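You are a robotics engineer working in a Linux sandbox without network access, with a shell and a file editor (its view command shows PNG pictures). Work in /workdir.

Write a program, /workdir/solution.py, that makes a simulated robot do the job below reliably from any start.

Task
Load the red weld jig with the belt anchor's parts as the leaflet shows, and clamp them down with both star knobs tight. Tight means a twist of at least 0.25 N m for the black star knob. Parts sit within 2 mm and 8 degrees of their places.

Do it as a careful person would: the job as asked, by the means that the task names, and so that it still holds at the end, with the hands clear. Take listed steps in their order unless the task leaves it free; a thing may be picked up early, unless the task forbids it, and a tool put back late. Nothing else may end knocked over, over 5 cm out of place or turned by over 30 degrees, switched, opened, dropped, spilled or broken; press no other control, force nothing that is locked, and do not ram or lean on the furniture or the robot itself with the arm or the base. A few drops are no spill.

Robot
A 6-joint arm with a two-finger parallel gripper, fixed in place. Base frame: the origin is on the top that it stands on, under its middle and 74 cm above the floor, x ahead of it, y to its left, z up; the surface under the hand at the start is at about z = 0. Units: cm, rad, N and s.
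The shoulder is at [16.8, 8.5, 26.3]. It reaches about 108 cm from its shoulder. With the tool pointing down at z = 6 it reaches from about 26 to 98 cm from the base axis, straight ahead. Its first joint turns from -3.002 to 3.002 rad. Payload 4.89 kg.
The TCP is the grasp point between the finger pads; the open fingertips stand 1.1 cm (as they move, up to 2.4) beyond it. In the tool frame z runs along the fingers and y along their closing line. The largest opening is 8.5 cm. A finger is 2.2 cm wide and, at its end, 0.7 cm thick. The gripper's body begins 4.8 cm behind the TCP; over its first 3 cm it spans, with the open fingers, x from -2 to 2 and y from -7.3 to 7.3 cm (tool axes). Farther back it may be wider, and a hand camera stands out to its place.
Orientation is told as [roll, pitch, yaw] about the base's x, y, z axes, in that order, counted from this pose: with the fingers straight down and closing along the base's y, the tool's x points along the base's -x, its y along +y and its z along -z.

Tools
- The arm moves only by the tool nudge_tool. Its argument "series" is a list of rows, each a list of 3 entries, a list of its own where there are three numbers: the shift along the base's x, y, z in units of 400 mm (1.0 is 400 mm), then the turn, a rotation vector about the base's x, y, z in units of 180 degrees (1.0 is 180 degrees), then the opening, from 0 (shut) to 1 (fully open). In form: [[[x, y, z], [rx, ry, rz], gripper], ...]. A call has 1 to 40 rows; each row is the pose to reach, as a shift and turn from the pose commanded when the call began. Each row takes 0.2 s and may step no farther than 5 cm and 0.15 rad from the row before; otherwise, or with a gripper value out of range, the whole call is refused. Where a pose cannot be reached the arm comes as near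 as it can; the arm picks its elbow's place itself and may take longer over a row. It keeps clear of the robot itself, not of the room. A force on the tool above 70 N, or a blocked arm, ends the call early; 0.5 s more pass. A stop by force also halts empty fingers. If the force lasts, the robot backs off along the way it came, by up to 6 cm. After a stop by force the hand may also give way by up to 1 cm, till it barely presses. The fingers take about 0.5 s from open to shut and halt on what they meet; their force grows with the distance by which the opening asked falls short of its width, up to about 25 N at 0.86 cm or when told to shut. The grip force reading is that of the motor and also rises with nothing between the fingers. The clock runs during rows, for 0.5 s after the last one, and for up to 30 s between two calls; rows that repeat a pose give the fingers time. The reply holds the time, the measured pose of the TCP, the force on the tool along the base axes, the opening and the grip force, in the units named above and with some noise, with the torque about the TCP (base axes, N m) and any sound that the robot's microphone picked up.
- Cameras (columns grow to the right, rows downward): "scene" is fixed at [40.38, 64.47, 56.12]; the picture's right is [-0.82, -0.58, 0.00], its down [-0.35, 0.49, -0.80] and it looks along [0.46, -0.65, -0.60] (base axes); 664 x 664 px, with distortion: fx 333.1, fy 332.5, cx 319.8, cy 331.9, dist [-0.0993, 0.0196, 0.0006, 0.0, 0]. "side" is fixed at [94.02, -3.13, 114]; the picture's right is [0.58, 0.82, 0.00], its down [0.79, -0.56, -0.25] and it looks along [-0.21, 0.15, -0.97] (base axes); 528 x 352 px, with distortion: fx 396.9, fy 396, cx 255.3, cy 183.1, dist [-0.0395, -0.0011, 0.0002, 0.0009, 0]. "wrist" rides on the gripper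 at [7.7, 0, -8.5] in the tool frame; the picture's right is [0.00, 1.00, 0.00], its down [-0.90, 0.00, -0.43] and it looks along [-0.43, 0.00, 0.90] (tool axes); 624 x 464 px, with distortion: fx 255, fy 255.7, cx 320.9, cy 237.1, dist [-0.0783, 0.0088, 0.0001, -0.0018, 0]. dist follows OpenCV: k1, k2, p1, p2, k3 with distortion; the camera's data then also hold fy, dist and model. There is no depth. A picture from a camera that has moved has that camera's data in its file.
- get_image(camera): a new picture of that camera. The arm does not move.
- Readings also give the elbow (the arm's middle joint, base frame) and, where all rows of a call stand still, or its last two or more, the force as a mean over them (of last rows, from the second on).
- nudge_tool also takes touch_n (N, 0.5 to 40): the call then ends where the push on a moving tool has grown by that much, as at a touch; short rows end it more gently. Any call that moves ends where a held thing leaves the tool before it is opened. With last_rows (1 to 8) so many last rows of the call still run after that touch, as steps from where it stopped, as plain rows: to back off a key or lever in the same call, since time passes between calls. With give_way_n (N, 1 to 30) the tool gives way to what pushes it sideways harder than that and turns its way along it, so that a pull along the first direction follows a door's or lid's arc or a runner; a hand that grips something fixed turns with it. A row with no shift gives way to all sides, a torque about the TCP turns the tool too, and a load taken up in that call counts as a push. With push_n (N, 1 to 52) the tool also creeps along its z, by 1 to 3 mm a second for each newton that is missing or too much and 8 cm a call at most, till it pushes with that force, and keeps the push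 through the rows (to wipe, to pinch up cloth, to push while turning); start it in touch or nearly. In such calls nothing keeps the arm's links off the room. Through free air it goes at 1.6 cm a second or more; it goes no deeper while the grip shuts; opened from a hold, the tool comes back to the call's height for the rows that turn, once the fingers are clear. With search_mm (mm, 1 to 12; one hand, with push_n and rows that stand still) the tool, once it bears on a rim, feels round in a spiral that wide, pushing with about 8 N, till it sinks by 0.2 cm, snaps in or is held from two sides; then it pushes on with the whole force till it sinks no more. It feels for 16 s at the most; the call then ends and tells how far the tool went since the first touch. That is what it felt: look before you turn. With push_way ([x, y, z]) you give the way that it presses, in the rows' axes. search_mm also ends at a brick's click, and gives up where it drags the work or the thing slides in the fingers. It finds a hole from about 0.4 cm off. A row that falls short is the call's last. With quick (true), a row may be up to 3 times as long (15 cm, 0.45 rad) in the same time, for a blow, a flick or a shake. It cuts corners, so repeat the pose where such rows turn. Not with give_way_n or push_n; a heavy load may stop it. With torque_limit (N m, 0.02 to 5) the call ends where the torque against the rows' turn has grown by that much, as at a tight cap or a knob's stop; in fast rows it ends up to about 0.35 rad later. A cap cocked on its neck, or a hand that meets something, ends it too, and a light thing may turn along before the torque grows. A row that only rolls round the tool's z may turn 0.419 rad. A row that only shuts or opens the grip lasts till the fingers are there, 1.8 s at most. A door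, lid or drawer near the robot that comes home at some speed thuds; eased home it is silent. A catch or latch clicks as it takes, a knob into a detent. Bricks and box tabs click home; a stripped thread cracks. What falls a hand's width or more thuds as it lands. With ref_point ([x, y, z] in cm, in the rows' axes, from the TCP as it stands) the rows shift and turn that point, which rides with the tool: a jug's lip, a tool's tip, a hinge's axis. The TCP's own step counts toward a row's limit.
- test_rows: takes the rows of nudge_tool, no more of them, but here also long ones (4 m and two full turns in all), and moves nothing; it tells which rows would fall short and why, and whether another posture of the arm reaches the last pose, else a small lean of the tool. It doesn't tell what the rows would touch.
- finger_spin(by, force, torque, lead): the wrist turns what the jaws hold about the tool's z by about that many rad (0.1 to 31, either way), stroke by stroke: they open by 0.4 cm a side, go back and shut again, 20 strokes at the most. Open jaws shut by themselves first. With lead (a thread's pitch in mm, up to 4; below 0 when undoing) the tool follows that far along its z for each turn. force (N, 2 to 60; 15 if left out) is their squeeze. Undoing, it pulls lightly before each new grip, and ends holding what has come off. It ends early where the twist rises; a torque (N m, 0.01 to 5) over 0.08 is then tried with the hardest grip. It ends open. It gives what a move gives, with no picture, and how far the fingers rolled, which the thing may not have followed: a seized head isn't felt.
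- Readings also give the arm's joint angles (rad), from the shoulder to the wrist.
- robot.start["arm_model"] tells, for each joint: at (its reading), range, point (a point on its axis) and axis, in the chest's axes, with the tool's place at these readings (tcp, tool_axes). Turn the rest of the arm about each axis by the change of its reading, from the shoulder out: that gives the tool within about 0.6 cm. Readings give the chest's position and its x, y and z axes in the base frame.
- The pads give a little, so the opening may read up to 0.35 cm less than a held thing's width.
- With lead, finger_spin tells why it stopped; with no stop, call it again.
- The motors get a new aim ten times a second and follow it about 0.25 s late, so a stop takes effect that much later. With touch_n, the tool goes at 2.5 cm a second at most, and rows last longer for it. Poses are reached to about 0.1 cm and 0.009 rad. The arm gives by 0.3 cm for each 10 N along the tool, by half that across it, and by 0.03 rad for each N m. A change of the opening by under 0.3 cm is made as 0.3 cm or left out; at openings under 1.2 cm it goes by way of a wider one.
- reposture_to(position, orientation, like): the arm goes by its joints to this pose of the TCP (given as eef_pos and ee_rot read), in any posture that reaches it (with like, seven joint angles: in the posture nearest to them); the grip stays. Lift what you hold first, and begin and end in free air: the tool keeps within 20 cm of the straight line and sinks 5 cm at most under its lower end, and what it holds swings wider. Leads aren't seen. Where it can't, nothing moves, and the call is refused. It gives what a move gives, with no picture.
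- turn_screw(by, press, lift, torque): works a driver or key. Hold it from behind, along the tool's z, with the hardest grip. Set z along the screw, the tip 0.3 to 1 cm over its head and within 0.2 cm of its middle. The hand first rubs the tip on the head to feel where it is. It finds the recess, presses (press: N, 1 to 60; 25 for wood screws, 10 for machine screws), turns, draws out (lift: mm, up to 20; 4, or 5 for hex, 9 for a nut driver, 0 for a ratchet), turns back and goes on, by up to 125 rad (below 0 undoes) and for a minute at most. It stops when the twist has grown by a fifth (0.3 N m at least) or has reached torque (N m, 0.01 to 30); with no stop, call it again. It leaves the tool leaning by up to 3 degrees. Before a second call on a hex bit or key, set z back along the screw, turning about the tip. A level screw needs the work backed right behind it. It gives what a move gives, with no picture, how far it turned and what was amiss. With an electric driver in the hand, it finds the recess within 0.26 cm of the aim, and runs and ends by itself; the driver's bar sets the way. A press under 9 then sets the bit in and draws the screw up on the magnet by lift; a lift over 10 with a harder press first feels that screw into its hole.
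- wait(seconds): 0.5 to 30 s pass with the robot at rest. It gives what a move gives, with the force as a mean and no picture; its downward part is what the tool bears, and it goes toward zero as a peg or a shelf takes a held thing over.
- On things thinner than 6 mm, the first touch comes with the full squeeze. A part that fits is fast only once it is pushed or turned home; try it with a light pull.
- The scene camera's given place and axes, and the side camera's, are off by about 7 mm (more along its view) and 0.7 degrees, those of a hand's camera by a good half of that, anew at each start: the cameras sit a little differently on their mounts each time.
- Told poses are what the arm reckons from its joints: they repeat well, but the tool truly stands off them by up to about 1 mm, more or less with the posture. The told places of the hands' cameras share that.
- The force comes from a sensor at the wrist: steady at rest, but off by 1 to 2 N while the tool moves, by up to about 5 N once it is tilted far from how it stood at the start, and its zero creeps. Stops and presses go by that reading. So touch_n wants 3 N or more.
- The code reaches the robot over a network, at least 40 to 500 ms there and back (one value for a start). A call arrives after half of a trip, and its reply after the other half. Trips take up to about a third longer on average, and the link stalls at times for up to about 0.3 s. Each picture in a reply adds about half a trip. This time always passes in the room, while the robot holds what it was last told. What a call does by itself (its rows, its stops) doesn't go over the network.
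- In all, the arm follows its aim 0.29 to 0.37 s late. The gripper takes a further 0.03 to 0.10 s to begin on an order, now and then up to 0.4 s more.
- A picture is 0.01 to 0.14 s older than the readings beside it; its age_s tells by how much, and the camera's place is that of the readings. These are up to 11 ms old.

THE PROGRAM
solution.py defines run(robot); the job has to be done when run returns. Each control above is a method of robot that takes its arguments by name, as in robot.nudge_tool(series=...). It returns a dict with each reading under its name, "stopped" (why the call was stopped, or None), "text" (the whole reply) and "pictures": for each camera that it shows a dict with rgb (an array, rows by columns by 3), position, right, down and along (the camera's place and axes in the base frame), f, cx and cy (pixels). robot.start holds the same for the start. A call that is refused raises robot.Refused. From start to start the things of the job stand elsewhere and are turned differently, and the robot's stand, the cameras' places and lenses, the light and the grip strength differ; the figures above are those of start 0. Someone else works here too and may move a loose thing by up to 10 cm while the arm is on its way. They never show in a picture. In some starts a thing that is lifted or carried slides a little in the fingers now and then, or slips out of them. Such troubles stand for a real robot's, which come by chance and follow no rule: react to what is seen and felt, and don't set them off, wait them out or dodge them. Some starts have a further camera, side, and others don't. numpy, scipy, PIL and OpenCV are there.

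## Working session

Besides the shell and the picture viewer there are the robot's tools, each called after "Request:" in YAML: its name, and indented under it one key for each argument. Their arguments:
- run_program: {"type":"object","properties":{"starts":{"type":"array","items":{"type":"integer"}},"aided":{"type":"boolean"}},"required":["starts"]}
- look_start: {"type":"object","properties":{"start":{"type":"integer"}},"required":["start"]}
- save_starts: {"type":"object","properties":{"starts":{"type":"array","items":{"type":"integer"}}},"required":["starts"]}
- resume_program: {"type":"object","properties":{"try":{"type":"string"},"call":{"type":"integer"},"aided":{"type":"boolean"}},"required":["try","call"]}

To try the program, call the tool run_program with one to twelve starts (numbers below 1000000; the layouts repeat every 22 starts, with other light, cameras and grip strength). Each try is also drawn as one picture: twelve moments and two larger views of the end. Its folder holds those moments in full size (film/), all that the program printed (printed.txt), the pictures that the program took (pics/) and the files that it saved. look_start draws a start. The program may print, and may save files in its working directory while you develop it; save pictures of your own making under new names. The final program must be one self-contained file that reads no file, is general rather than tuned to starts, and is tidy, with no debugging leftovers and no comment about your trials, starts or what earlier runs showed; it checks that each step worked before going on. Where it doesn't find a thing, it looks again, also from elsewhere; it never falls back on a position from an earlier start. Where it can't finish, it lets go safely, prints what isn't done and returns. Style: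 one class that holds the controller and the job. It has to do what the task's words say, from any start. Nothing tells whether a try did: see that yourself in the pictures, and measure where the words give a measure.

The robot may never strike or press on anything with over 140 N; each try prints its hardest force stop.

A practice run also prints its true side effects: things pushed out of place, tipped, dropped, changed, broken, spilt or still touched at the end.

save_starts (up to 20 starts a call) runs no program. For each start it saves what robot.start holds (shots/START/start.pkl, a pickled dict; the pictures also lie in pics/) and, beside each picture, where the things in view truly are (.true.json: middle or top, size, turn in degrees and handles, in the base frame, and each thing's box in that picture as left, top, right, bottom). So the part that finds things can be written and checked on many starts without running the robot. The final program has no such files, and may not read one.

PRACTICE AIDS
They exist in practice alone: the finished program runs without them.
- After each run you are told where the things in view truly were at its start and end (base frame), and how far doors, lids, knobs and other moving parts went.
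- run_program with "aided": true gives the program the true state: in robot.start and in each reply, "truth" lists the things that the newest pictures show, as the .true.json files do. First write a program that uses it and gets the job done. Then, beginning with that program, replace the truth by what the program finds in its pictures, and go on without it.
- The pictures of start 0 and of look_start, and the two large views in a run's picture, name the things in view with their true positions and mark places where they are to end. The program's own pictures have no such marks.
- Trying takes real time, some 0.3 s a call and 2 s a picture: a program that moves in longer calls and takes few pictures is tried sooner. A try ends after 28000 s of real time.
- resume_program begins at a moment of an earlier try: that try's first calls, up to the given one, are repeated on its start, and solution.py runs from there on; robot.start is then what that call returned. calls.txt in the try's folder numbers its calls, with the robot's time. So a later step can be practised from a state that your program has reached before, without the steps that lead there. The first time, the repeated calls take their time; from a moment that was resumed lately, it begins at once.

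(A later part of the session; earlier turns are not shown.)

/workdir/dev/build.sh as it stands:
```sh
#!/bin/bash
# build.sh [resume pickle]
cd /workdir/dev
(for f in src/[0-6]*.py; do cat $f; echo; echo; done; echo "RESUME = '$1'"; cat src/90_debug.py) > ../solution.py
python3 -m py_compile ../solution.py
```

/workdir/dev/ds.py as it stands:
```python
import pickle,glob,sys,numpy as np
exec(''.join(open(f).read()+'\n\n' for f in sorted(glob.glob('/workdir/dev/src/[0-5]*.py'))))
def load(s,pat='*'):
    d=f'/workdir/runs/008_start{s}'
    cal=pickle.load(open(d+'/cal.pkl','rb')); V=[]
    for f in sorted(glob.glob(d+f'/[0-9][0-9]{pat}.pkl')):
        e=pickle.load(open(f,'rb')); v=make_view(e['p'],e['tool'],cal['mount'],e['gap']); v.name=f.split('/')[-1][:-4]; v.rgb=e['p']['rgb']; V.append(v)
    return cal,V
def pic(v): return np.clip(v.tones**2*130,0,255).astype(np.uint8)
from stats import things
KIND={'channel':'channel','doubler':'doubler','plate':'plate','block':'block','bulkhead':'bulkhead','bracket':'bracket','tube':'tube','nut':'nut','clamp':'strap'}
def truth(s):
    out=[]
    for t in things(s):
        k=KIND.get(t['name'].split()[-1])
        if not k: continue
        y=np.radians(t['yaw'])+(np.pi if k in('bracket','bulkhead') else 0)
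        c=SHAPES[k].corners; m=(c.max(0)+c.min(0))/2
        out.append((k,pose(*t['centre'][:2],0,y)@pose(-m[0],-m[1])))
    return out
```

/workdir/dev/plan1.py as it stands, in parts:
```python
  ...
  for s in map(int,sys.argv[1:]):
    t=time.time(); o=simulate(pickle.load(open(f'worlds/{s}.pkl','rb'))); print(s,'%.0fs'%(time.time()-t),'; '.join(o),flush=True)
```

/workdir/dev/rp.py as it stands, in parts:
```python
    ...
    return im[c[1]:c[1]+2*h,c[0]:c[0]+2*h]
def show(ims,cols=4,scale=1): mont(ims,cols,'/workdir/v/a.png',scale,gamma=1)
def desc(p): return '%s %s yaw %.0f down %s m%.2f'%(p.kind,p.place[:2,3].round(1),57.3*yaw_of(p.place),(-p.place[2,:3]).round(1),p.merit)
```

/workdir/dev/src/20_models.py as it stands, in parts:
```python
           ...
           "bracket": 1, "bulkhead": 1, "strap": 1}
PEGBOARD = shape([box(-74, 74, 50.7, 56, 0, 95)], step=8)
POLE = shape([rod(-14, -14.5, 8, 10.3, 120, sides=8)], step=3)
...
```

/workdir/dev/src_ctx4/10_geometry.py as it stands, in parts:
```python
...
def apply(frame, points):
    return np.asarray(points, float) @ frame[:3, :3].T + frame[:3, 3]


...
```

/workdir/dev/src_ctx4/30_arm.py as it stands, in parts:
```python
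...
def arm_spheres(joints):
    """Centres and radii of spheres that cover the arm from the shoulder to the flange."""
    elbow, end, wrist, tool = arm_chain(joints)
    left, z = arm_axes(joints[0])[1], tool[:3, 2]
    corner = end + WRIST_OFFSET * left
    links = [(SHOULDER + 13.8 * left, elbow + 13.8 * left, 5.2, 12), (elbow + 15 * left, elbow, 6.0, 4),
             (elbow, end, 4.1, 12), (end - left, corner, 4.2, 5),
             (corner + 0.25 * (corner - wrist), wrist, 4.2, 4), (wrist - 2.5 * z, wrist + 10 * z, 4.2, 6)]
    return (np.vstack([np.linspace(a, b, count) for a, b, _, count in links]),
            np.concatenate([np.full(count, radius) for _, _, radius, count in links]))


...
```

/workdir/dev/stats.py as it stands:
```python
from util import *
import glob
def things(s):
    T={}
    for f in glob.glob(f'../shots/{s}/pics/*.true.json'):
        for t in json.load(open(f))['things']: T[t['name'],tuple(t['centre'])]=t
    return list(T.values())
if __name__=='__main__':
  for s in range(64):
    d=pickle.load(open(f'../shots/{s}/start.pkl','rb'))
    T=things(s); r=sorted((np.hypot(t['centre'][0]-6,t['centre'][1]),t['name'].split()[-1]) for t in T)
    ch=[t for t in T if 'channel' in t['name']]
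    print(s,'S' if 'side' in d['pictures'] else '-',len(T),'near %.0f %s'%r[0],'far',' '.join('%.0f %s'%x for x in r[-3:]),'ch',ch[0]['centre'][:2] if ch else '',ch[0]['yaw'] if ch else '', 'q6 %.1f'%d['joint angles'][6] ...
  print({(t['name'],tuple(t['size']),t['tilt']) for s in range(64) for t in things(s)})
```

```bash
cd /workdir; grep -E "TOUCH (True|False)|ELBOW|skip|Error|leaf" runs/026_start20/log.txt | cut -c1-420 | head -50
```

```text
[23 t39 r62] leaf [-8.43 18.04  0.  ] [0.  0.  2.4]
[27 t62 r79] TOUCH False [26.1  51.04 18.79]
[33 t78 r94] TOUCH False [23.93 51.05 43.84]
[39 t94 r110] TOUCH False [-1.05 51.05 45.87]
[41 t98 r115] skip -18 40
[41 t98 r115] skip -18 49
[50 t116 r133] ELBOW True heading 0.008 [-18.83  41.47  54.13] wristmax 45.01422815380636 1.799, -0.003] elbow: [28.02, 23.4, 54.19] joints allow a turn about the tool's z of: [2.967, -2.967] the upper arm leant on something, up to 20 N chest position: [0.03, -0.0, 26.29] chest axes: [[1.0, 0.0, -0.0003], [0.0, 1.0, 0.0001], [0.0003, -0.0001, 1.0]]
[51 t118 r134] ELBOW False heading -0.006 [-18.78  41.02  54.31] wristmax 43.88031531869027 0, 26.29] chest axes: [[1.0, 0.0001, 0.0], [-0.0001, 1.0, 0.0], [0.0, 0.0, 1.0]] hardest press of base, trunk or arm so far: 83 N stops so far: 1 stopped in row 3: the arm was blocked (upper arm on something outside); the commanded pose is now the measured one
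[72 t151 r164] ELBOW free to [-40.12  42.64  66.88]
[82 t172 r182] ELBOW False heading 0.004 [-12.08  41.37  43.62] wristmax 44.726368042435375  tool's z of: [2.967, -2.967] the upper arm leant on something, up to 52 N chest position: [0.03, -0.0, 26.29] chest axes: [[1.0, -0.0001, -0.0006], [0.0001, 1.0, 0.0001], [0.0006, -0.0001, 1.0]] hardest press of base, trunk or arm so far: 83 N stops so far: 1
```

```bash
cd /workdir/dev; ls ../shots | tr '\n' ' '; cat > t19.py <<'E'
from ds import *
import json
ims=[]
for s in range(22):
    w=pickle.load(open(f'worlds/{s}.pkl','rb')); jig=w['jig']
    f=sorted(glob.glob(f'../shots/{s}/pics/*scene.png'))[0][:-4]; p=json.load(open(f+'.json')); im=cv2.imread(f+'.png')
    R=np.array([p['right'],p['down'],p['along']]); K=np.array([[p['f'],0,p['cx']],[0,p['fy'],p['cy']],[0,0,1]])
    def pr(P):
        q=(apply(jig,P)-p['position'])@R.T; q=q[q[:,2]>0.5*norm(q[:,:2],axis=1)]; return cv2.projectPoints(q,np.zeros(3),np.zeros(3),K,np.array(p['dist'],float))[0][:,0] if len(q) else []
    for y,z,col in ((51,0,(0,0,255)),(51,52,(0,255,0))):
        for q in pr([(x,y,z) for x in range(-68,69,6)]): cv2.circle(im,tuple(q.astype(int)),3,col,-1)
    im=cv2.resize(im,(300,300),interpolation=cv2.INTER_AREA); cv2.putText(im,str(s),(5,290),0,.7,(0,255,255),2); ims.append(im)
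ims+=[ims[0]*0]*2
cv2.imwrite('/workdir/v/a.png',np.vstack([np.hstack(ims[i:i+6]) for i in range(0,24,6)]))
E
python3 t19.py
```

```text
0 1 10 11 12 13 14 15 16 17 18 19 2 20 21 22 23 24 25 26 27 28 29 3 30 31 32 33 34 35 36 37 38 39 4 40 41 42 43 44 45 46 47 48 49 5 50 51 52 53 54 55 56 57 58 59 6 60 61 62 63 7 8 9 
```

View /workdir/v/a.png

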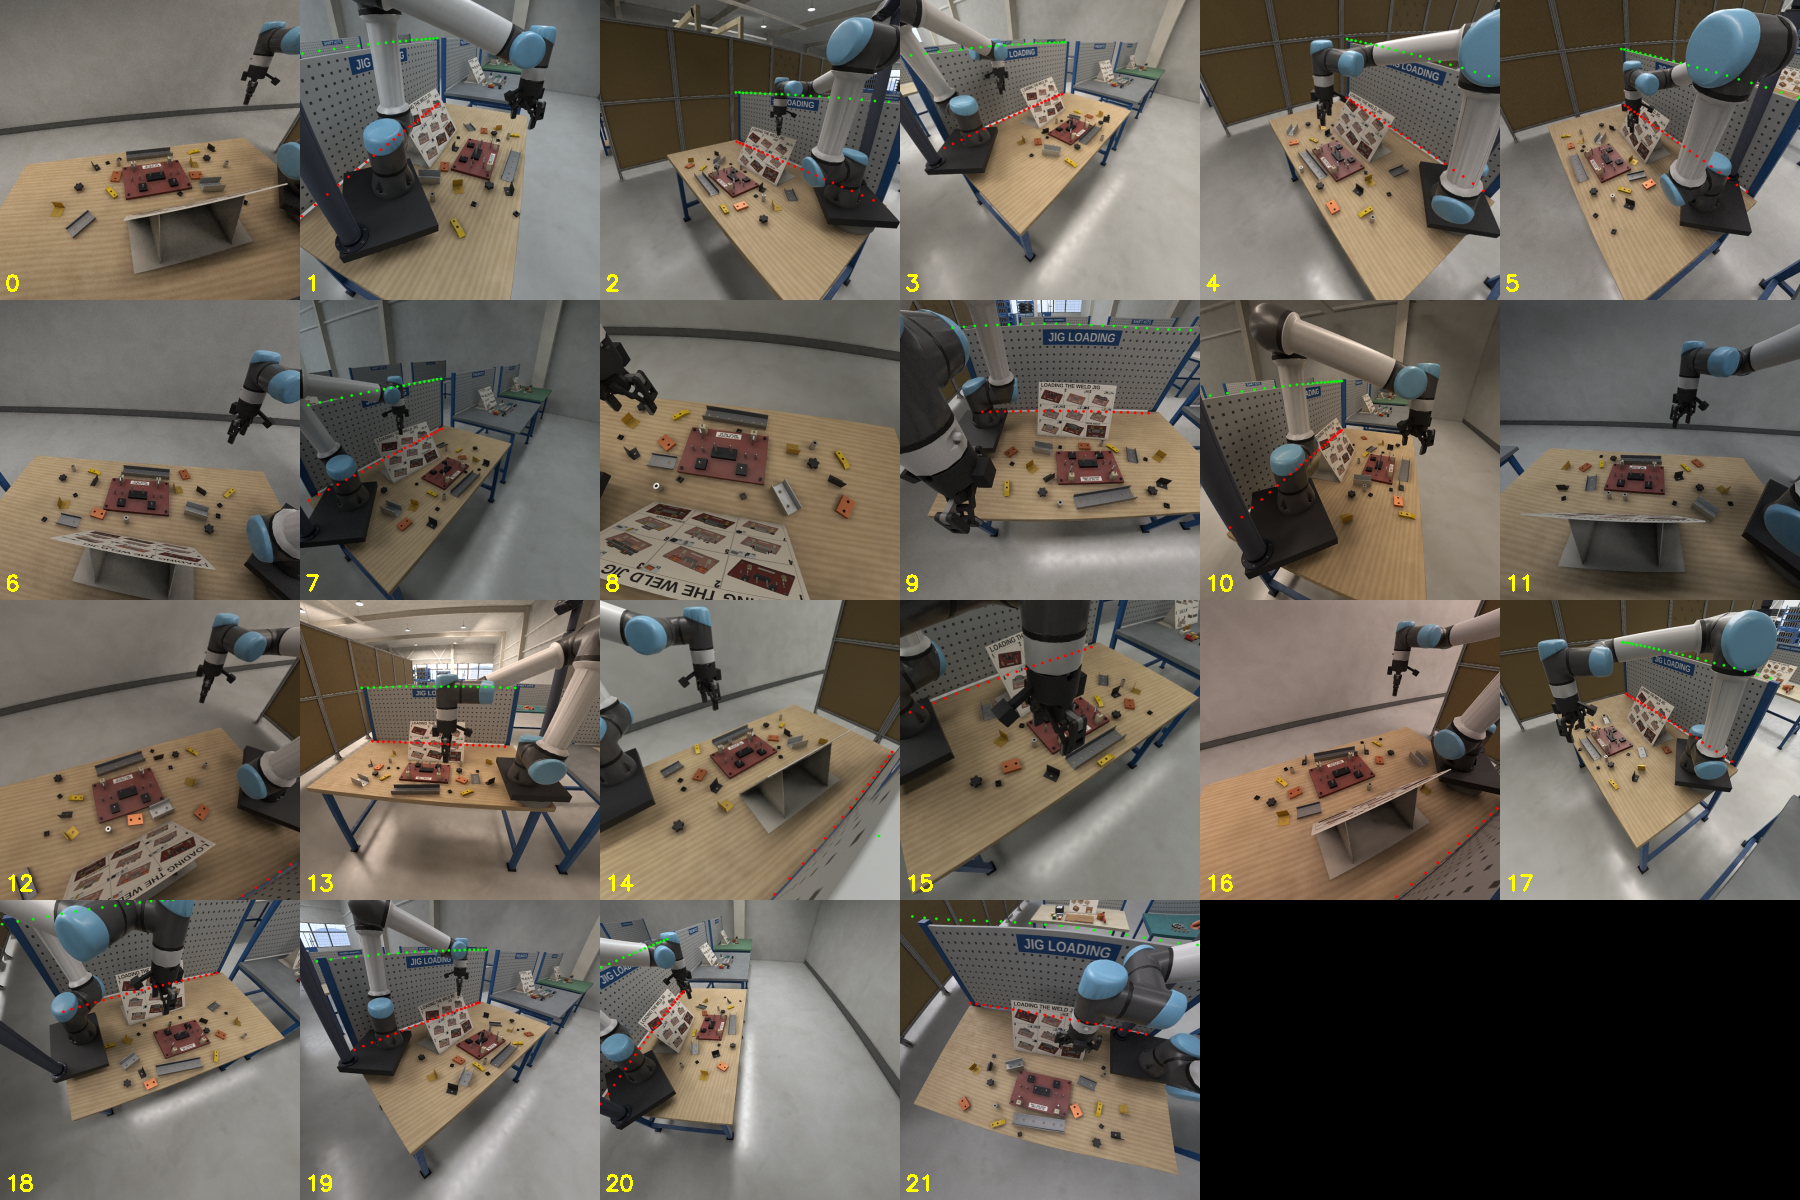

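```bash
cd /workdir/dev; cat > t20.py <<'E'
from ds import *
import json
ims=[]
for s in (2,17,16):
    w=pickle.load(open(f'worlds/{s}.pkl','rb')); jig=w['jig']
    f=sorted(glob.glob(f'../shots/{s}/pics/*scene.png'))[0][:-4]; p=json.load(open(f+'.json')); im=cv2.imread(f+'.png'); im=np.clip((im/255.)**0.7*255,0,255).astype(np.uint8)
    R=np.array([p['right'],p['down'],p['along']]); K=np.array([[p['f'],0,p['cx']],[0,p['fy'],p['cy']],[0,0,1]])
    def pr(P):
        q=(apply(jig,P)-p['position'])@R.T; q=q[q[:,2]>0.5*norm(q[:,:2],axis=1)]; return cv2.projectPoints(q,np.zeros(3),np.zeros(3),K,np.array(p['dist'],float))[0][:,0] if len(q) else []
    for x,col in ((-90,(0,0,255)),(-120,(0,255,0)),(-150,(255,0,0))):
        for q in pr([(x,y,-74) for y in range(-150,150,8)]): cv2.circle(im,tuple(q.astype(int)),2,col,-1)
    ims.append(im[:,:560])
cv2.imwrite('/workdir/v/a.png',np.hstack(ims))
E
python3 t20.py
```

```text
(no output)
```

View /workdir/v/a.png

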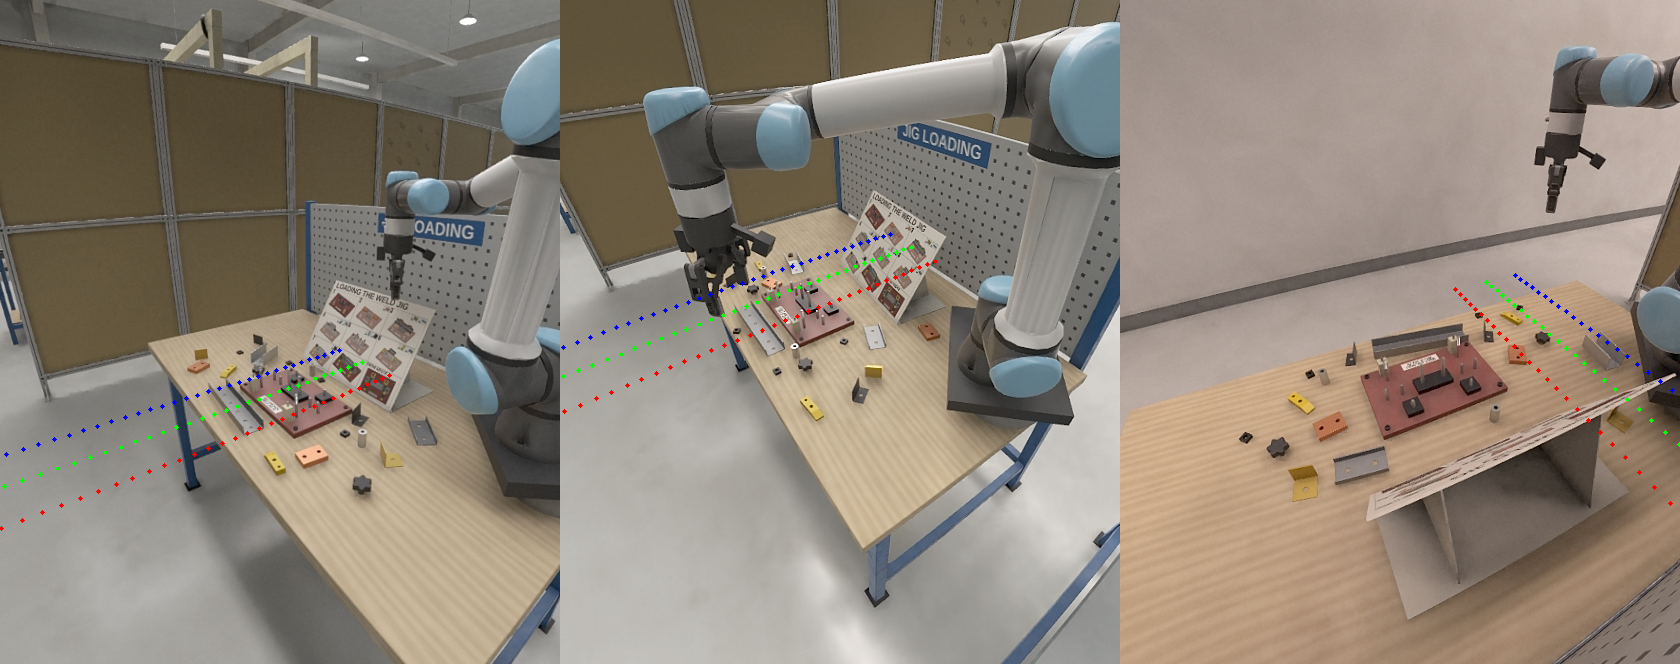

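```bash
cd /workdir/dev; sed -i 's/PEGBOARD = shape(\[box(-74, 74, 50.7, 56, 0, 95)\], step=8)/PEGBOARD = shape([box(-100, 100, 50.7, 56, 0, 53)], step=2.5)/' src/20_models.py; sed -i 's/(elbow + 15 \* left, elbow, 6.0, 4)/(elbow + 17.5 * left, elbow, 6.0, 4)/' src/30_arm.py; grep -n "PEGBOARD =" src/20*; export OMP_NUM_THREADS=1 OPENBLAS_NUM_THREADS=1; (python3 plan1.py 19 0 1 2 3 4 5 6 7 8 9 > /tmp/a.txt 2>&1) & (time python3 plan1.py 20 10 11 12 13 14 15 16 17 18 21 > /tmp/b.txt 2>&1); wait; cat /tmp/a.txt /tmp/b.txt
```

```text
70:PEGBOARD = shape([box(-100, 100, 50.7, 56, 0, 53)], step=2.5)
19 22s LEAFLET 0/31 yaw -0.4 by [4. 9.] hold [ 0.8 15.5 26.8] z [-0.7  -0.36 -0.62]; RETURN True
0 16s bracket r101 c7.0 lean38 w0.2; knob r95 c3.6 lean38 w3.7 PARK0.0
1 14s 
2 11s bracket r105 c4.2 lean38 w0.2 PARK-0.4; bulkhead r98 c4.1 lean17 w0.2 PARK-0.6
3 8s bracket r97 c4.6 lean31 w0.2 PARK-0.8; nut r105 c4.2 lean45 w1.9 PARK-0.2
4 10s doubler r104 c5.2 lean38 w5.0 PARK0.6; nut r90 c3.9 lean38 w1.9 PARK0.2; knob r102 c3.6 lean38 w3.7 PARK0.0
5 8s strap r105 c4.5 lean45 w2.2 PARK-0.4
6 7s nut r96 c3.9 lean24 w1.9; knob r103 c3.6 lean38 w3.7 PARK0.0
7 8s knob r18 c3.8 lean38 w3.7 PARK0.0
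8 11s bulkhead r29 c3.6 lean38 w0.2 PARK0.0; strap r102 c3.7 lean31 w7.1
9 10s bracket r97 c3.7 lean24 w0.2 PARK0.4
20 32s bulkhead r41 c4.6 lean31 w0.2 PARK0.8; LEAFLET 4/35 yaw -0.2 by [4. 6.] hold [-7.1 15.4 26.6] z [-0.85 -0.26 -0.45]; RETURN True
10 21s block r97 c8.5 lean31 w4.4 PARK-0.6
11 12s bracket r105 c6.2 lean52 w0.2 PARK-1.0
12 11s plate r100 c6.6 lean52 w0.2 PARK-1.0
13 7s bracket r94 c5.0 lean38 w0.2 PARK-0.8
14 7s 
15 11s nut r63 c4.0 lean0 w1.9 PARK-0.6
16 13s bracket r19 c5.2 lean38 w0.2 PARK-0.8
17 10s block r25 c4.4 lean38 w6.2 PARK0.0
18 11s 
21 7s bracket r98 c4.0 lean24 w0.2 PARK-0.6; nut r23 c4.8 lean38 w1.9 PARK-0.6
real	2m21.687s
user	2m21.020s
sys	0m0.075s
```

```bash
cd /workdir/dev; sed -i 's/(end - left, corner, 4.2, 5)/(end - 2.5 * left, corner, 4.2, 5)/' src/30_arm.py; export OMP_NUM_THREADS=1 OPENBLAS_NUM_THREADS=1; (python3 plan1.py 2 4 5 > /tmp/a.txt 2>&1) & (python3 plan1.py 8 17 21 13 14 > /tmp/b.txt 2>&1); wait; cat /tmp/a.txt /tmp/b.txt; ./build.sh
```

```text
2 13s bracket r105 c4.2 lean38 w0.2 PARK-0.4; bulkhead r98 c4.2 lean17 w0.2 PARK-0.8
4 13s bracket r92 c3.9 lean0 w0.2; doubler r104 c5.2 lean38 w5.0 PARK0.6; nut r90 c4.5 lean45 w1.9 PARK0.2; knob r102 c3.6 lean38 w3.7 PARK0.0
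5 11s bulkhead r88 c4.1 lean17 w0.2 PARK0.8; strap r105 c4.5 lean45 w2.2 PARK-0.4
8 14s block r98 c3.6 lean17 w6.2; bulkhead r29 c3.6 lean38 w0.2 PARK0.0; strap r102 c3.7 lean31 w7.1
17 9s block r25 c4.4 lean38 w6.2 PARK0.0
21 6s bracket r98 c4.3 lean24 w0.2 PARK-0.8; nut r23 c4.8 lean38 w1.9 PARK-0.6
13 9s bracket r94 c5.4 lean45 w0.2 PARK-1.0
14 9s 
```

Request:
run_program:
  starts: [41,42,40,32]

```text
start 41: the program ran to its end; ended at 582 s after 204 calls; force stops 0; side effects: none; picture: runs/027_start41/film.png
truly, at the start (base frame, cm): long channel middle [73.4, 5.3, 1.4], turned 48.0 degrees; deep doubler middle [48.6, -14.4, 2.1], turned -111.0 degrees; shallow closing plate middle [76.3, 45.5, 0.8], turned 176.0 degrees; copper backing block middle [45.0, -1.5, 0.7], turned -38.0 degrees; black bulkhead middle [41.6, -23.0, 2.0], turned -15.0 degrees; gold angle bracket middle [31.3, -15.1, 2.0], turned -62.0 degrees; crush tube middle [59.5, -3.1, 2.0], turned 49.0 degrees; square weld nut middle [60.0, -10.9, 0.5], turned -151.0 degrees; square weld nut middle [41.3, -5.9, 0.5], turned 160.0 degrees; yellow strap clamp middle [55.8, -6.1, 0.7], turned -135.0 degrees; copper backing block middle [99.3, 31.9, 0.7], turned -159.0 degrees; black bulkhead middle [70.6, 59.9, 2.0], turned -29.0 degrees; gold angle bracket middle [85.9, 36.8, 2.0], turned -122.0 degrees; crush tube middle [69.6, 34.8, 2.0], turned 70.0 degrees; square weld nut middle [93.1, 38.2, 0.5], turned -18.0 degrees; square weld nut middle [98.0, 40.2, 0.5], turned -56.0 degrees
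truly, at the end (base frame, cm): long channel middle [73.4, 5.3, 1.4], turned 48.0 degrees; deep doubler middle [48.6, -14.4, 2.1], turned -111.0 degrees; shallow closing plate middle [76.3, 45.5, 0.8], turned 176.0 degrees; copper backing block middle [53.8, 10.6, 2.3], turned -135.0 degrees; black bulkhead middle [41.6, -23.0, 2.0], turned -15.0 degrees; gold angle bracket middle [31.3, -15.1, 2.0], turned -62.0 degrees; crush tube middle [59.5, -3.1, 2.0], turned 49.0 degrees; square weld nut middle [60.0, -10.9, 0.5], turned -151.0 degrees; square weld nut middle [41.3, -5.9, 0.5], turned 160.0 degrees; yellow strap clamp middle [55.8, -6.1, 0.7], turned -135.0 degrees; copper backing block middle [99.3, 31.9, 0.7], turned -159.0 degrees; black bulkhead middle [70.6, 59.9, 2.0], turned -29.0 degrees; gold angle bracket middle [85.9, 36.8, 2.0], turned -122.0 degrees; crush tube middle [69.6, 34.8, 2.0], turned 70.0 degrees; square weld nut middle [93.1, 38.2, 0.5], turned -18.0 degrees; square weld nut middle [98.0, 40.2, 0.5], turned -56.0 degrees
Stopped, as the block is not where it was. Not loaded: block, channel, bracket, bracket, doubler, bulkhead, bulkhead, tube, tube, nut, nut, nut, nut, plate, strap, strap, knob, knob

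start 42: the program ran to its end; ended at 2120 s after 962 calls; force stops 0; side effects: none; picture: runs/027_start42/film.png
truly, at the start (base frame, cm): long channel middle [75.1, 9.5, 1.4], turned 50.0 degrees; deep doubler middle [38.8, 5.1, 2.1], turned 60.0 degrees; shallow closing plate middle [68.5, 49.5, 0.8], turned 111.0 degrees; copper backing block middle [44.1, -19.8, 0.7], turned -74.0 degrees; black bulkhead middle [46.3, -9.7, 2.0], turned -18.0 degrees; gold angle bracket middle [31.5, -18.2, 2.0], turned -51.0 degrees; crush tube middle [25.0, -3.2, 2.0], turned -116.0 degrees; square weld nut middle [53.0, -3.1, 0.5], turned 122.0 degrees; square weld nut middle [33.8, -6.1, 0.5], turned 94.0 degrees; yellow strap clamp middle [45.9, 20.0, 0.7], turned 142.0 degrees; copper backing block middle [65.3, 37.7, 0.7], turned -116.0 degrees; black bulkhead middle [94.2, 38.7, 2.0], turned 74.0 degrees; gold angle bracket middle [76.5, 56.1, 2.0], turned -162.0 degrees; crush tube middle [77.8, 33.8, 2.0], turned 100.0 degrees; square weld nut middle [96.6, 49.3, 0.5], turned -164.0 degrees; square weld nut middle [103.6, 33.2, 0.5], turned -12.0 degrees
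truly, at the end (base frame, cm): long channel middle [75.1, 9.5, 1.4], turned 50.0 degrees; deep doubler middle [38.8, 5.1, 2.1], turned 60.0 degrees; shallow closing plate middle [68.5, 49.5, 0.8], turned 111.0 degrees; copper backing block middle [44.8, -21.0, 0.7], turned -89.0 degrees; black bulkhead middle [46.3, -9.7, 2.0], turned -18.0 degrees; gold angle bracket middle [31.5, -18.2, 2.0], turned -51.0 degrees; crush tube middle [25.0, -3.2, 2.0], turned -116.0 degrees; square weld nut middle [53.0, -3.1, 0.5], turned 122.0 degrees; square weld nut middle [33.8, -6.1, 0.5], turned 94.0 degrees; yellow strap clamp middle [45.9, 20.0, 0.7], turned 142.0 degrees; copper backing block middle [53.8, 10.6, 2.3], turned 45.0 degrees; black bulkhead middle [94.2, 38.7, 2.0], turned 74.0 degrees; gold angle bracket middle [76.5, 56.1, 2.0], turned -162.0 degrees; crush tube middle [77.8, 33.8, 2.0], turned 100.0 degrees; square weld nut middle [96.6, 49.3, 0.5], turned -164.0 degrees; square weld nut middle [103.6, 33.2, 0.5], turned -12.0 degrees
Stopped, as the block does not go in. Not loaded: block, block, channel, bracket, bracket, doubler, bulkhead, bulkhead, tube, tube, nut, nut, nut, nut, plate, strap, strap, knob, knob

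start 40: the program ran to its end; ended at 1328 s after 407 calls; force stops 0; side effects: none; picture: runs/027_start40/film.png
truly, at the start (base frame, cm): long channel middle [50.3, -32.6, 1.4], turned -9.0 degrees; deep doubler middle [25.8, -20.7, 2.1], turned 20.0 degrees; shallow closing plate middle [95.6, 0.1, 0.8], turned -161.0 degrees; copper backing block middle [31.9, -35.8, 0.7], turned 5.0 degrees; black bulkhead middle [29.6, -28.9, 2.0], turned -85.0 degrees; gold angle bracket middle [28.9, -7.0, 2.0], turned 50.0 degrees; crush tube middle [56.9, -5.1, 2.0], turned -143.0 degrees; square weld nut middle [36.2, -4.6, 0.5], turned -66.0 degrees; square weld nut middle [42.0, 0.8, 0.5], turned 3.0 degrees; yellow strap clamp middle [17.0, -6.7, 0.7], turned -88.0 degrees; copper backing block middle [85.3, -22.5, 0.7], turned 127.0 degrees; black bulkhead middle [80.2, -9.0, 2.0], turned 135.0 degrees; gold angle bracket middle [103.5, -18.2, 2.0], turned 59.0 degrees; crush tube middle [98.6, -29.0, 2.0], turned 70.0 degrees; square weld nut middle [100.5, -8.2, 0.5], turned -24.0 degrees; square weld nut middle [66.7, -1.2, 0.5], turned 168.0 degrees
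truly, at the end (base frame, cm): long channel middle [60.0, -15.5, 4.5], turned 180.0 degrees; deep doubler middle [60.0, -15.5, 5.4], turned 0.0 degrees; shallow closing plate middle [60.0, -15.5, 8.3], turned 180.0 degrees; copper backing block middle [69.4, -15.5, 2.3], turned 1.0 degrees; black bulkhead middle [52.4, -15.5, 5.3], turned -89.0 degrees; gold angle bracket middle [53.0, -10.5, 5.0], turned 180.0 degrees; crush tube middle [57.4, -15.5, 5.6], turned -157.0 degrees; square weld nut middle [53.0, -10.1, 3.7], turned -90.0 degrees; square weld nut middle [71.2, -15.5, 3.8], turned -180.0 degrees; yellow strap clamp middle [69.4, -20.9, 6.5], turned 1.0 degrees; copper backing block middle [50.6, -15.5, 2.3], turned 179.0 degrees; black bulkhead middle [67.6, -15.6, 5.3], turned 90.0 degrees; gold angle bracket middle [67.0, -10.4, 5.0], turned 180.0 degrees; crush tube middle [62.6, -15.5, 5.6], turned 34.0 degrees; square weld nut middle [67.0, -10.1, 3.7], turned -89.0 degrees; square weld nut middle [48.8, -15.5, 3.8], turned 180.0 degrees

start 32: the program ran to its end; ended at 181 s after 68 calls; force stops 0; side effects: none; picture: runs/027_start32/film.png
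truly, at the start (base frame, cm): long channel middle [74.8, 8.2, 1.4], turned 41.0 degrees; deep doubler middle [42.6, 8.6, 2.1], turned -33.0 degrees; shallow closing plate middle [71.6, 42.0, 0.8], turned 26.0 degrees; copper backing block middle [50.9, -11.8, 0.7], turned 52.0 degrees; black bulkhead middle [59.8, -4.5, 2.0], turned 48.0 degrees; gold angle bracket middle [24.0, -8.9, 2.0], turned 176.0 degrees; crush tube middle [40.1, 2.4, 2.0], turned 132.0 degrees; square weld nut middle [53.5, -3.3, 0.5], turned -42.0 degrees; square weld nut middle [41.4, -1.7, 0.5], turned 23.0 degrees; yellow strap clamp middle [48.7, -20.0, 0.7], turned -132.0 degrees; copper backing block middle [77.9, 64.8, 0.7], turned 83.0 degrees; black bulkhead middle [85.4, 35.9, 2.0], turned -56.0 degrees; gold angle bracket middle [84.3, 47.1, 2.0], turned -111.0 degrees; crush tube middle [51.1, 27.9, 2.0], turned -74.0 degrees; square weld nut middle [76.2, 33.3, 0.5], turned -179.0 degrees; square weld nut middle [62.1, 56.1, 0.5], turned -27.0 degrees
truly, at the end (base frame, cm): long channel middle [74.8, 8.2, 1.4], turned 41.0 degrees; deep doubler middle [42.6, 8.6, 2.1], turned -33.0 degrees; shallow closing plate middle [71.6, 42.0, 0.8], turned 26.0 degrees; copper backing block middle [53.8, 10.6, 2.3], turned -135.0 degrees; black bulkhead middle [59.8, -4.5, 2.0], turned 48.0 degrees; gold angle bracket middle [24.0, -8.9, 2.0], turned 176.0 degrees; crush tube middle [40.1, 2.4, 2.0], turned 132.0 degrees; square weld nut middle [53.5, -3.3, 0.5], turned -42.0 degrees; square weld nut middle [41.4, -1.7, 0.5], turned 23.0 degrees; yellow strap clamp middle [48.7, -20.0, 0.7], turned -132.0 degrees; copper backing block middle [80.0, 66.3, 0.7], turned 93.0 degrees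; black bulkhead middle [85.4, 35.9, 2.0], turned -56.0 degrees; gold angle bracket middle [84.3, 47.1, 2.0], turned -111.0 degrees; crush tube middle [51.1, 27.9, 2.0], turned -74.0 degrees; square weld nut middle [76.2, 33.3, 0.5], turned -179.0 degrees; square weld nut middle [62.1, 56.1, 0.5], turned -27.0 degrees
Stopped, as the leaflet cannot be moved. Not loaded: block, channel, bracket, bracket, doubler, bulkhead, bulkhead, tube, tube, nut, nut, nut, nut, plate, strap, strap, knob, knob
```

```bash
cd /workdir/dev; python3 sm.py '027_*'; grep -h "leaflet in" ../runs/027_*/log.txt | cut -c1-150
```

```text
== 027_start32 [68 t180 r276] END
  23  | find 19 -> 18 min 0.40
  31 0 block | SETBACK Setback('the fingers did not close on the block')
  35 0 block | find 6 -> 6 min 0.57
  47 0 block | lower True calls 2 left -0.08 aside [ 0.11 -0.09]
  50 1 block | pick block [77.84 64.77] lean 31 w 4.4 skew -0.6 gap 8.5 cost 9.0 lee 2.5 park
  58 1 block | SETBACK Setback('the fingers did not close on the block')
  62 1 block | find ['block'] -> [('block', [80.0, 66.3], 0.87)]
  62 1 block | SETBACK Setback('no grip on the block has worked')
  64 1 block | TROUBLE Trouble('the leaflet cannot be moved')
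  min {'seen': 0.85, 'hold': 0.88, 'seat': 0.9}
== 027_start40 [407 t1327 r1605] END
  23  | find 19 -> 19 min 0.34
  35 0 block | lower True calls 2 left -0.05 aside [0.07 0.08]
  59 2 channel | SLIP channel in jig [ -9.75 -17.08 11.21]
  61 2 channel | SETBACK Setback('the channel slipped from the fingers')
  65 2 channel | find ['channel'] -> [('channel', [50.1, -32.4], 0.62)]
  95 4 bracket | SETBACK Setback('things round the bracket have moved')
  132 6 bulkhead | hold bulkhead sup 0.62 d [ 0.14 0.1 -0.19] [ 0. -6. 1.1] gap 0.22
  155 6 bulkhead | lower False calls 20 left 1.14 aside [ 0.05 -0.1 ]
  169 6 bulkhead | lower True calls 10 left 0.54 aside [-0.02 -0.16]
  181 7 bulkhead | hold bulkhead sup 0.69 d [-0.29 0.15 0.17] [-0.1 -5.5 0.2] gap 0.22
  183 7 bulkhead | hold bulkhead sup 0.78 d [ 0.11 0.02 -0.08] [-0. 5.1 -0.3] gap 0.22
  187 7 bulkhead | lower True calls 3 left -0.03 aside [ 0.04 -0.19]
  227 10 nut | hold nut sup 0.74 d [-0.3 0.01 0.25] [-0. -3.5 -0. ] gap 1.92
  233 10 nut | lower True calls 3 left -0.08 aside [ 0.02 -0.29]
  258 12 nut | SETBACK Setback('the fingers did not close on the nut')
  262 12 nut | find ['nut', 'plate'] -> [('nut', [107.7, -8.5], 0.67), ('plate', [95.6, 0.2], 0.53)]
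  338 16 strap | lower True calls 8 left 0.05 aside [ 0.1 -0.06]
  359 17 knob | lower True calls 2 left 0.75 aside [ 0.07 -0.07]
  364 17 knob | spin 4.398 strokes: 4 stopped: the twist at the wrist rose to the torque asked for
  367 18 knob | pick knob [ 77.18 -17.01] lean 0 w 3.7 skew -0.4 gap 5.9 cost 2.7 lee 7.2 park
  383 18 knob | find ['knob'] -> [('knob', [82.0, -1.3], 0.74)]
  402 18 knob | spin 3.508 strokes: 4 stopped: the twist at the wrist rose to the torque asked for
  405 18 knob | seat knob [0.03 0. 0.03] yaw 3.3 sup 0.82
  min {'seen': 0.56, 'hold': 0.51, 'seat': 0.72}
== 027_start41 [204 t582 r719] END
  23  | find 19 -> 19 min 0.39
  32 0 block | hold block sup 0.74 d [-0.35 0.03 0.26] [ 0. -5.1 0. ] gap 6.21
  58 0 block | lower False calls 23 left 1.68 aside [ 0.06 -0.13]
  82 0 block | lower False calls 20 left 2.79 aside [ 0.23 -0.14]
  92 0 block | find ['block'] -> [('block', [61.9, 46.9], 0.78)]
  117 1 block | SETBACK Setback('the leaflet stood in the way')
  119 1 block | seen block ('0.31', ([-0.07, 0.07]), (-0.1))
  119 1 block | SETBACK Setback('the block is not where it was')
  123 1 block | find ['block'] -> [('block', [99.4, 31.9], 0.79)]
  125 1 block | seen block ('0.31', ([-0.05, 0. ]), (-0.2))
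  125 1 block | SETBACK Setback('the block is not where it was')
  129 1 block | find ['block'] -> [('block', [99.4, 31.9], 0.57)]
  131 1 block | seen block ('0.32', ([-0.09, 0.01]), (-0.1))
  131 1 block | SETBACK Setback('the block is not where it was')
  135 1 block | find ['block'] -> [('block', [99.4, 31.9], 0.56)]
  137 1 block | seen block ('0.30', ([-0.06, 0.03]), (0.0))
  137 1 block | SETBACK Setback('the block is not where it was')
  141 1 block | find ['block'] -> [('block', [99.4, 31.9], 0.56)]
  143 1 block | seen block ('0.31', ([-0.1 , 0.06]), (0.0))
  143 1 block | SETBACK Setback('the block is not where it was')
  147 1 block | find ['block'] -> [('block', [99.4, 31.8], 0.57)]
  149 1 block | seen block ('0.31', ([-0.07, 0.03]), (-0.2))
  149 1 block | SETBACK Setback('the block is not where it was')
  153 1 block | find ['block'] -> [('block', [99.4, 31.9], 0.57)]
  155 1 block | seen block ('0.31', ([-0.05, 0.04]), (-0.1))
  155 1 block | SETBACK Setback('the block is not where it was')
  159 1 block | find ['block'] -> [('block', [99.4, 31.9], 0.8)]
  161 1 block | seen block ('0.30', ([-0.04, 0. ]), (-0.4))
  161 1 block | SETBACK Setback('the block is not where it was')
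  165 1 block | find ['block'] -> [('block', [99.4, 31.9], 0.57)]
  167 1 block | seen block ('0.32', ([-0.08, 0.03]), (0.0))
  167 1 block | SETBACK Setback('the block is not where it was')
  171 1 block | find ['block'] -> [('block', [99.4, 31.9], 0.57)]
  173 1 block | seen block ('0.31', ([-0.06, 0.01]), (-0.1))
  173 1 block | SETBACK Setback('the block is not where it was')
  177 1 block | find ['block'] -> [('block', [99.4, 31.9], 0.57)]
  179 1 block | seen block ('0.31', ([-0.06, 0.02]), (-0.0))
  179 1 block | SETBACK Setback('the block is not where it was')
  183 1 block | find ['block'] -> [('block', [99.4, 31.9], 0.57)]
  185 1 block | seen block ('0.31', ([-0.1 , 0.04]), (0.1))
  185 1 block | SETBACK Setback('the block is not where it was')
  189 1 block | find ['block'] -> [('block', [99.4, 31.9], 0.57)]
  191 1 block | seen block ('0.30', ([-0.06, 0.01]), (0.0))
  191 1 block | SETBACK Setback('the block is not where it was')
  min {'seen': 0.3, 'hold': 0.73, 'seat': 0.9}
== 027_start42 [962 t2119 r2992] END
  23  | find 19 -> 19 min 0.46
  31 0 block | SLIP block in jig [-11.36 0. 13.46]
  33 0 block | SETBACK Setback('the block slipped from the fingers')
  37 0 block | find ['block'] -> []
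  41 0 block | find ['block'] -> []
  45 0 block | find ['block'] -> []
  49 0 block | find ['block'] -> []
  53 0 block | find ['block'] -> []
  57 0 block | find ['block'] -> []
  61 0 block | find ['block'] -> []
  65 0 block | find ['block'] -> []
  69 0 block | find ['block'] -> []
  73 0 block | find ['block'] -> []
  77 0 block | find ['block'] -> []
  81 0 block | find ['block'] -> []
  85 0 block | find ['block'] -> []
  105 0 block | lower False calls 10 left 1.35 aside [0.06 0.02]
  129 0 block | lower False calls 20 left 2.69 aside [0.03 0.09]
  139 0 block | find ['block', 'block'] -> [('block', [44.9, -21.1], 0.88)]
  160 0 block | lower False calls 11 left 1.70 aside [0.06 0.03]
  184 0 block | lower False calls 20 left 2.81 aside [0.08 0.15]
  194 0 block | find ['block', 'block'] -> [('block', [45.0, -21.1], 0.88)]
  214 0 block | lower False calls 10 left 1.36 aside [0.04 0.04]
  238 0 block | lower False calls 20 left 1.97 aside [ 0.05 -0.01]
  262 0 block | lower False calls 20 left 2.29 aside [0.02 0.09]
  272 0 block | find ['block', 'block'] -> [('block', [44.9, -21.1], 0.88)]
  292 0 block | lower False calls 10 left 1.37 aside [0.03 0.06]
  316 0 block | lower False calls 20 left 1.56 aside [0.01 0.06]
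  326 0 block | find ['block', 'block'] -> [('block', [44.9, -21.0], 0.88)]
  334 0 block | SLIP block in jig [-30.95 -11.07 8.51]
  336 0 block | SETBACK Setback('the block slipped from the fingers')
  340 0 block | find ['block', 'block'] -> [('block', [41.9, -17.4], 0.86)]
  360 0 block | lower False calls 10 left 1.36 aside [ 0.14 -0.01]
  384 0 block | lower False calls 20 left 1.33 aside [0.13 0.05]
  408 0 block | lower False calls 20 left 1.80 aside [0.15 0.03]
  418 0 block | find ['block', 'block'] -> [('block', [45.0, -21.0], 0.86)]
  438 0 block | lower False calls 10 left 1.33 aside [ 0.13 -0.02]
  462 0 block | lower False calls 20 left 2.61 aside [0.15 0. ]
  486 0 block | lower False calls 20 left 1.31 aside [0.18 0.02]
  496 0 block | find ['block', 'block'] -> [('block', [45.0, -21.0], 0.87)]
  516 0 block | lower False calls 10 left 1.35 aside [ 0.16 -0.03]
  540 0 block | lower False calls 20 left 1.33 aside [0.08 0.02]
  564 0 block | lower False calls 20 left 1.98 aside [0.16 0.03]
  574 0 block | find ['block', 'block'] -> [('block', [45.0, -21.0], 0.88)]
  594 0 block | lower False calls 10 left 1.36 aside [0.14 0.05]
  618 0 block | lower False calls 20 left 2.98 aside [0.25 0.13]
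  642 0 block | lower False calls 20 left 1.90 aside [0.12 0.05]
  652 0 block | find ['block', 'block'] -> [('block', [45.0, -21.0], 0.87)]
  672 0 block | lower False calls 10 left 1.35 aside [0.11 0.02]
  696 0 block | lower False calls 20 left 2.67 aside [0.17 0.02]
  720 0 block | lower False calls 20 left 2.64 aside [0.19 0.04]
  730 0 block | find ['block', 'block'] -> [('block', [45.0, -21.0], 0.87)]
  750 0 block | lower False calls 10 left 1.46 aside [ 0.12 -0.06]
  774 0 block | lower False calls 20 left 3.11 aside [0.22 0.14]
  798 0 block | lower False calls 20 left 2.50 aside [0.13 0. ]
  808 0 block | find ['block', 'block'] -> [('block', [45.1, -20.9], 0.86)]
  828 0 block | lower False calls 10 left 1.36 aside [ 0.13 -0. ]
  852 0 block | lower False calls 20 left 1.31 aside [0.11 0. ]
  876 0 block | lower False calls 20 left 1.31 aside [0.12 0.02]
  886 0 block | find ['block', 'block'] -> [('block', [45.0, -20.9], 0.86)]
  906 0 block | lower False calls 10 left 1.34 aside [ 0.09 -0. ]
  930 0 block | lower False calls 20 left 1.33 aside [0.16 0.04]
  954 0 block | lower False calls 20 left 1.31 aside [0.11 0.01]
  min {'seen': 0.85, 'hold': 0.81, 'seat': 0}
[64 t158 r242]   leaflet in jig [-1.75 19.95  0.  ] [0.  0.  5.6] vs expected [ 0.11 -0.38  0.  ] [ 0.  0. -0.]
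[66 t176 r272]   leaflet in jig [-1.75 19.94  0.  ] [0.  0.  5.6] vs expected [ 0.   -0.01  0.  ] [0. 0. 0.]
[108 t267 r393]   leaflet in jig [-8.78 12.56  0.  ] [ 0.   0.  10.1] vs expected [-0.04 -0.17  0.  ] [ 0.   0.  -0.1]
[117 t305 r440]   leaflet in jig [-0.64 21.61  0.  ] [  0.    0.  -12.9] vs expected [0.09 0.12 0.  ] [ 0.   0.  -0.3]
[193 t546 r687]   leaflet in jig [-0.41 21.54  0.  ] [  0.    0.  -12.9] vs expected [ 0.24 -0.02  0.  ] [ 0.  0. -0.]
[202 t578 r714]   leaflet in jig [-9.09 12.51  0.  ] [0.  0.  9.9] vs expected [-0.35  0.1   0.  ] [ 0.   0.  -0.1]
```

```bash
cd /workdir/runs; sed -n 2,12p 027_start42/log.txt | cut -c1-420; grep -E "^\[(32[6-9]|33[0-6]) " 027_start42/log.txt | cut -c1-330; echo; sed -n 2,16p 027_start41/log.txt | cut -c1-300; echo; sed -n 2,30p 027_start32/log.txt | cut -c1-300
```

```text
[23 t46 r87] LOAD 0 block
[23 t46 r90]  pick block [65.33 37.69] lean 0 w 4.4 skew 0.0 gap 6.2 cost 1.2 lee 5.6 direct
[25 t62 r104]   seen block ('0.89', array([-0.03, -0.01]), np.float64(0.1))
[27 t64 r109]   guarded end F [0.5, 0.2, 0.0] gap 6.2
[30 t73 r119]  picked gap 4.41 F [0.5, -0.1, -2.9]
[31 t73 r131]   ! nudge_tool eef_pos: [52.45, 9.19, 13.46] ft_force: [0.2, 0.1, 0.0] ft_torque: [-0.02, 0.04, 0.0] finger_gap: 0.23 finger_force: 3.7 stopped in row 26: the held thing left the tool
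[31 t79 r131]  SLIP block in jig [-11.36   0.    13.46]
[31 t79 r131]   let go at [-9.36 -0.01 11.06] [ -0.2   0.4 179.9] F [0.2, 0.1, 0.0] gap 1.0
[33 t82 r134]  SETBACK Setback('the block slipped from the fingers')
[37 t89 r144]   find ['block'] -> []
[41 t95 r154]   find ['block'] -> []
[326 t745 r983]   find ['block', 'block'] -> [('block', [44.9, -21.0], 0.88)]
[326 t745 r985]  pick block [ 44.91 -21.  ] lean 31 w 6.2 skew 0.0 gap 8.0 cost 2.1 lee 6.8 direct
[328 t750 r989]   seen block ('0.88', array([0.04, 0.03]), np.float64(0.3))
[330 t751 r994]   guarded end F [-0.8, 0.8, 0.1] gap 8.03
[333 t761 r1002]  picked gap 6.2 F [-0.6, 0.7, -3.3]
[334 t761 r1008]   ! nudge_tool eef_pos: [46.45, -12.49, 8.51] ft_force: [-0.1, 0.6, 0.0] ft_torque: [-0.11, 0.0, 0.0] finger_gap: 0.0 finger_force: 24.9 stopped in row 7: the held thing left the tool
[334 t764 r1008]  SLIP block in jig [-30.95 -11.07   8.51]
[334 t764 r1008]   let go at [-31.1  -10.69   6.15] [19.3  3.7 41.6] F [-0.1, 0.6, 0.0] gap 0.0
[336 t768 r1011]  SETBACK Setback('the block slipped from the fingers')

[23 t49 r88] LOAD 0 block
[23 t49 r91]  pick block [45.09 -1.6 ] lean 17 w 6.2 skew 0.0 gap 8.0 cost 2.1 lee 4.8 direct
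[25 t67 r106]   seen block ('0.60', array([0.04, 0.08]), np.float64(-0.0))
[27 t70 r110]   guarded end F [0.1, 0.2, 1.4] gap 8.01
[30 t80 r120]  picked gap 6.21 F [0.4, -0.2, -2.6]
[32 t84 r129]   hold block sup 0.74 d [-0.35  0.03  0.26] [ 0.  -5.1  0. ] gap 6.21
[34 t87 r135]   hold block sup 0.77 d [-0.  0. -0.] [ 0. -0. -0.] gap 6.21
[34 t87 r135]   jig [ 0.02 -0.03 -0.  ] [ 0.  0. -0.]
[36 t89 r144]   ! nudge_tool eef_pos: [54.84, 9.63, 6.21] ft_force: [2.4, -2.0, -4.3] ft_torque: [-0.1, -0.17, 0.03] finger_gap: 6.21 finger_force: 35.7 stopped in row 26: TOUCH
[37 t95 r149]   ! nudge_tool eef_pos: [54.85, 9.62, 5.51] ft_force: [0.9, -0.5, -5.1] ft_torque: [-0.18, -0.21, -0.22] finger_gap: 6.21 finger_force: 35.4 stopped in row 10: TOUCH
[38 t98 r151]   ! nudge_tool eef_pos: [54.88, 9.63, 5.58] ft_force: [-3.1, 0.4, -5.0] ft_torque: [-0.04, -0.21, -0.07] finger_gap: 6.21 finger_force: 35.2 stopped in row 8: TOUCH
[39 t100 r156]   ! nudge_tool eef_pos: [54.87, 9.63, 5.48] ft_force: [0.4, -0.6, -2.5] ft_torque: [-0.22, -0.22, -0.19] finger_gap: 6.21 finger_force: 34.7 stopped in row 8: TOUCH
[40 t103 r159]   ! nudge_tool eef_pos: [54.87, 9.63, 5.49] ft_force: [1.1, -0.6, -3.9] ft_torque: [-0.14, -0.14, -0.18] finger_gap: 6.21 finger_force: 35.3 stopped in row 8: TOUCH
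[41 t105 r163]   ! nudge_tool eef_pos: [54.87, 9.62, 5.71] ft_force: [-3.6, 0.3, -2.9] ft_torque: [-0.05, -0.08, -0.24] finger_gap: 6.21 finger_force: 35.9 stopped in row 7: TOUCH
[42 t108 r167]   ! nudge_tool eef_pos: [54.87, 9.63, 5.75] ft_force: [-0.1, -0.9, -6.6] ft_torque: [-0.12, -0.19, -0.23] finger_gap: 6.21 finger_force: 35.3 stopped in row 7: TOUCH

[23 t46 r87] LOAD 0 block
[23 t46 r89]  pick block [ 50.78 -11.84] lean 0 w 4.4 skew 0.0 gap 6.2 cost 1.2 lee 7.1 direct
[25 t63 r101]   seen block ('0.90', array([0.03, 0.02]), np.float64(-0.1))
[27 t65 r105]   guarded end F [0.5, 0.3, 0.5] gap 6.19
[31 t76 r112]  SETBACK Setback('the fingers did not close on the block')
[35 t83 r125]   find 6 -> [('strap', [48.5, -20.0], 0.84), ('block', [41.0, -12.8], 0.83), ('nut', [53.4, -3.3], 0.75), ('nut', [41.2, -1.8], 0.75), ('bulkhead', [59.7, -4.5], 0.71), ('tube', [40.0, 2.4], 0.57)]
[35 t83 r126]  pick block [ 40.97 -12.76] lean 0 w 4.4 skew 0.0 gap 6.2 cost 1.2 lee 7.8 direct
[37 t88 r132]   seen block ('0.89', array([ 0.03, -0.02]), np.float64(-0.2))
[39 t91 r136]   guarded end F [0.2, 0.8, 0.7] gap 6.23
[42 t101 r146]  picked gap 4.39 F [0.0, -0.1, -3.7]
[44 t107 r161]   hold block sup 0.88 d [-0.    0.02  0.15] [-0.  -1.2 -0. ] gap 4.39
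[44 t107 r161]   jig [ 0.05 -0.   -0.01] [ 0.  0. -0.]
[46 t109 r174]   ! nudge_tool eef_pos: [52.43, 9.32, 6.89] ft_force: [3.1, 2.3, -2.9] ft_torque: [0.05, 0.07, -0.01] finger_gap: 4.39 finger_force: 40.2 stopped in row 25: TOUCH
[47 t115 r182]   guarded end F [0.9, 3.5, 0.4] gap 4.39
[47 t119 r182]   lower True calls 2 left -0.08 aside [ 0.11 -0.09]
[47 t119 r182]   let go at [-9.22 -0.1   1.53] [ -0.6   0.2 179.9] F [0.9, 3.5, 0.4] gap 5.6
[50 t123 r191]   jig [ 0.04 -0.02 -0.02] [ 0.  0. -0.]
[50 t123 r191]   seat block [ 0.01 -0.03 -0.03] yaw 0.1 sup 0.90
[50 t123 r191] LOAD 1 block
[50 t123 r192]  pick block [77.84 64.77] lean 31 w 4.4 skew -0.6 gap 8.5 cost 9.0 lee 2.5 park
[52 t129 r199]   seen block ('0.85', array([ 0.05, -0.  ]), np.float64(-0.3))
[54 t131 r207]   guarded end F [0.9, -1.2, 0.2] gap 8.53
[58 t143 r219]  SETBACK Setback('the fingers did not close on the block')
[62 t152 r233]   find ['block'] -> [('block', [80.0, 66.3], 0.87)]
[62 t152 r234]  SETBACK Setback('no grip on the block has worked')
[64 t158 r242]   leaflet in jig [-1.75 19.95  0.  ] [0.  0.  5.6] vs expected [ 0.11 -0.38  0.  ] [ 0.  0. -0.]
[64 t158 r257]  TROUBLE Trouble('the leaflet cannot be moved')
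[66 t176 r272]   leaflet in jig [-1.75 19.94  0.  ] [0.  0.  5.6] vs expected [ 0.   -0.01  0.  ] [0. 0. 0.]
[68 t180 r276] END
```

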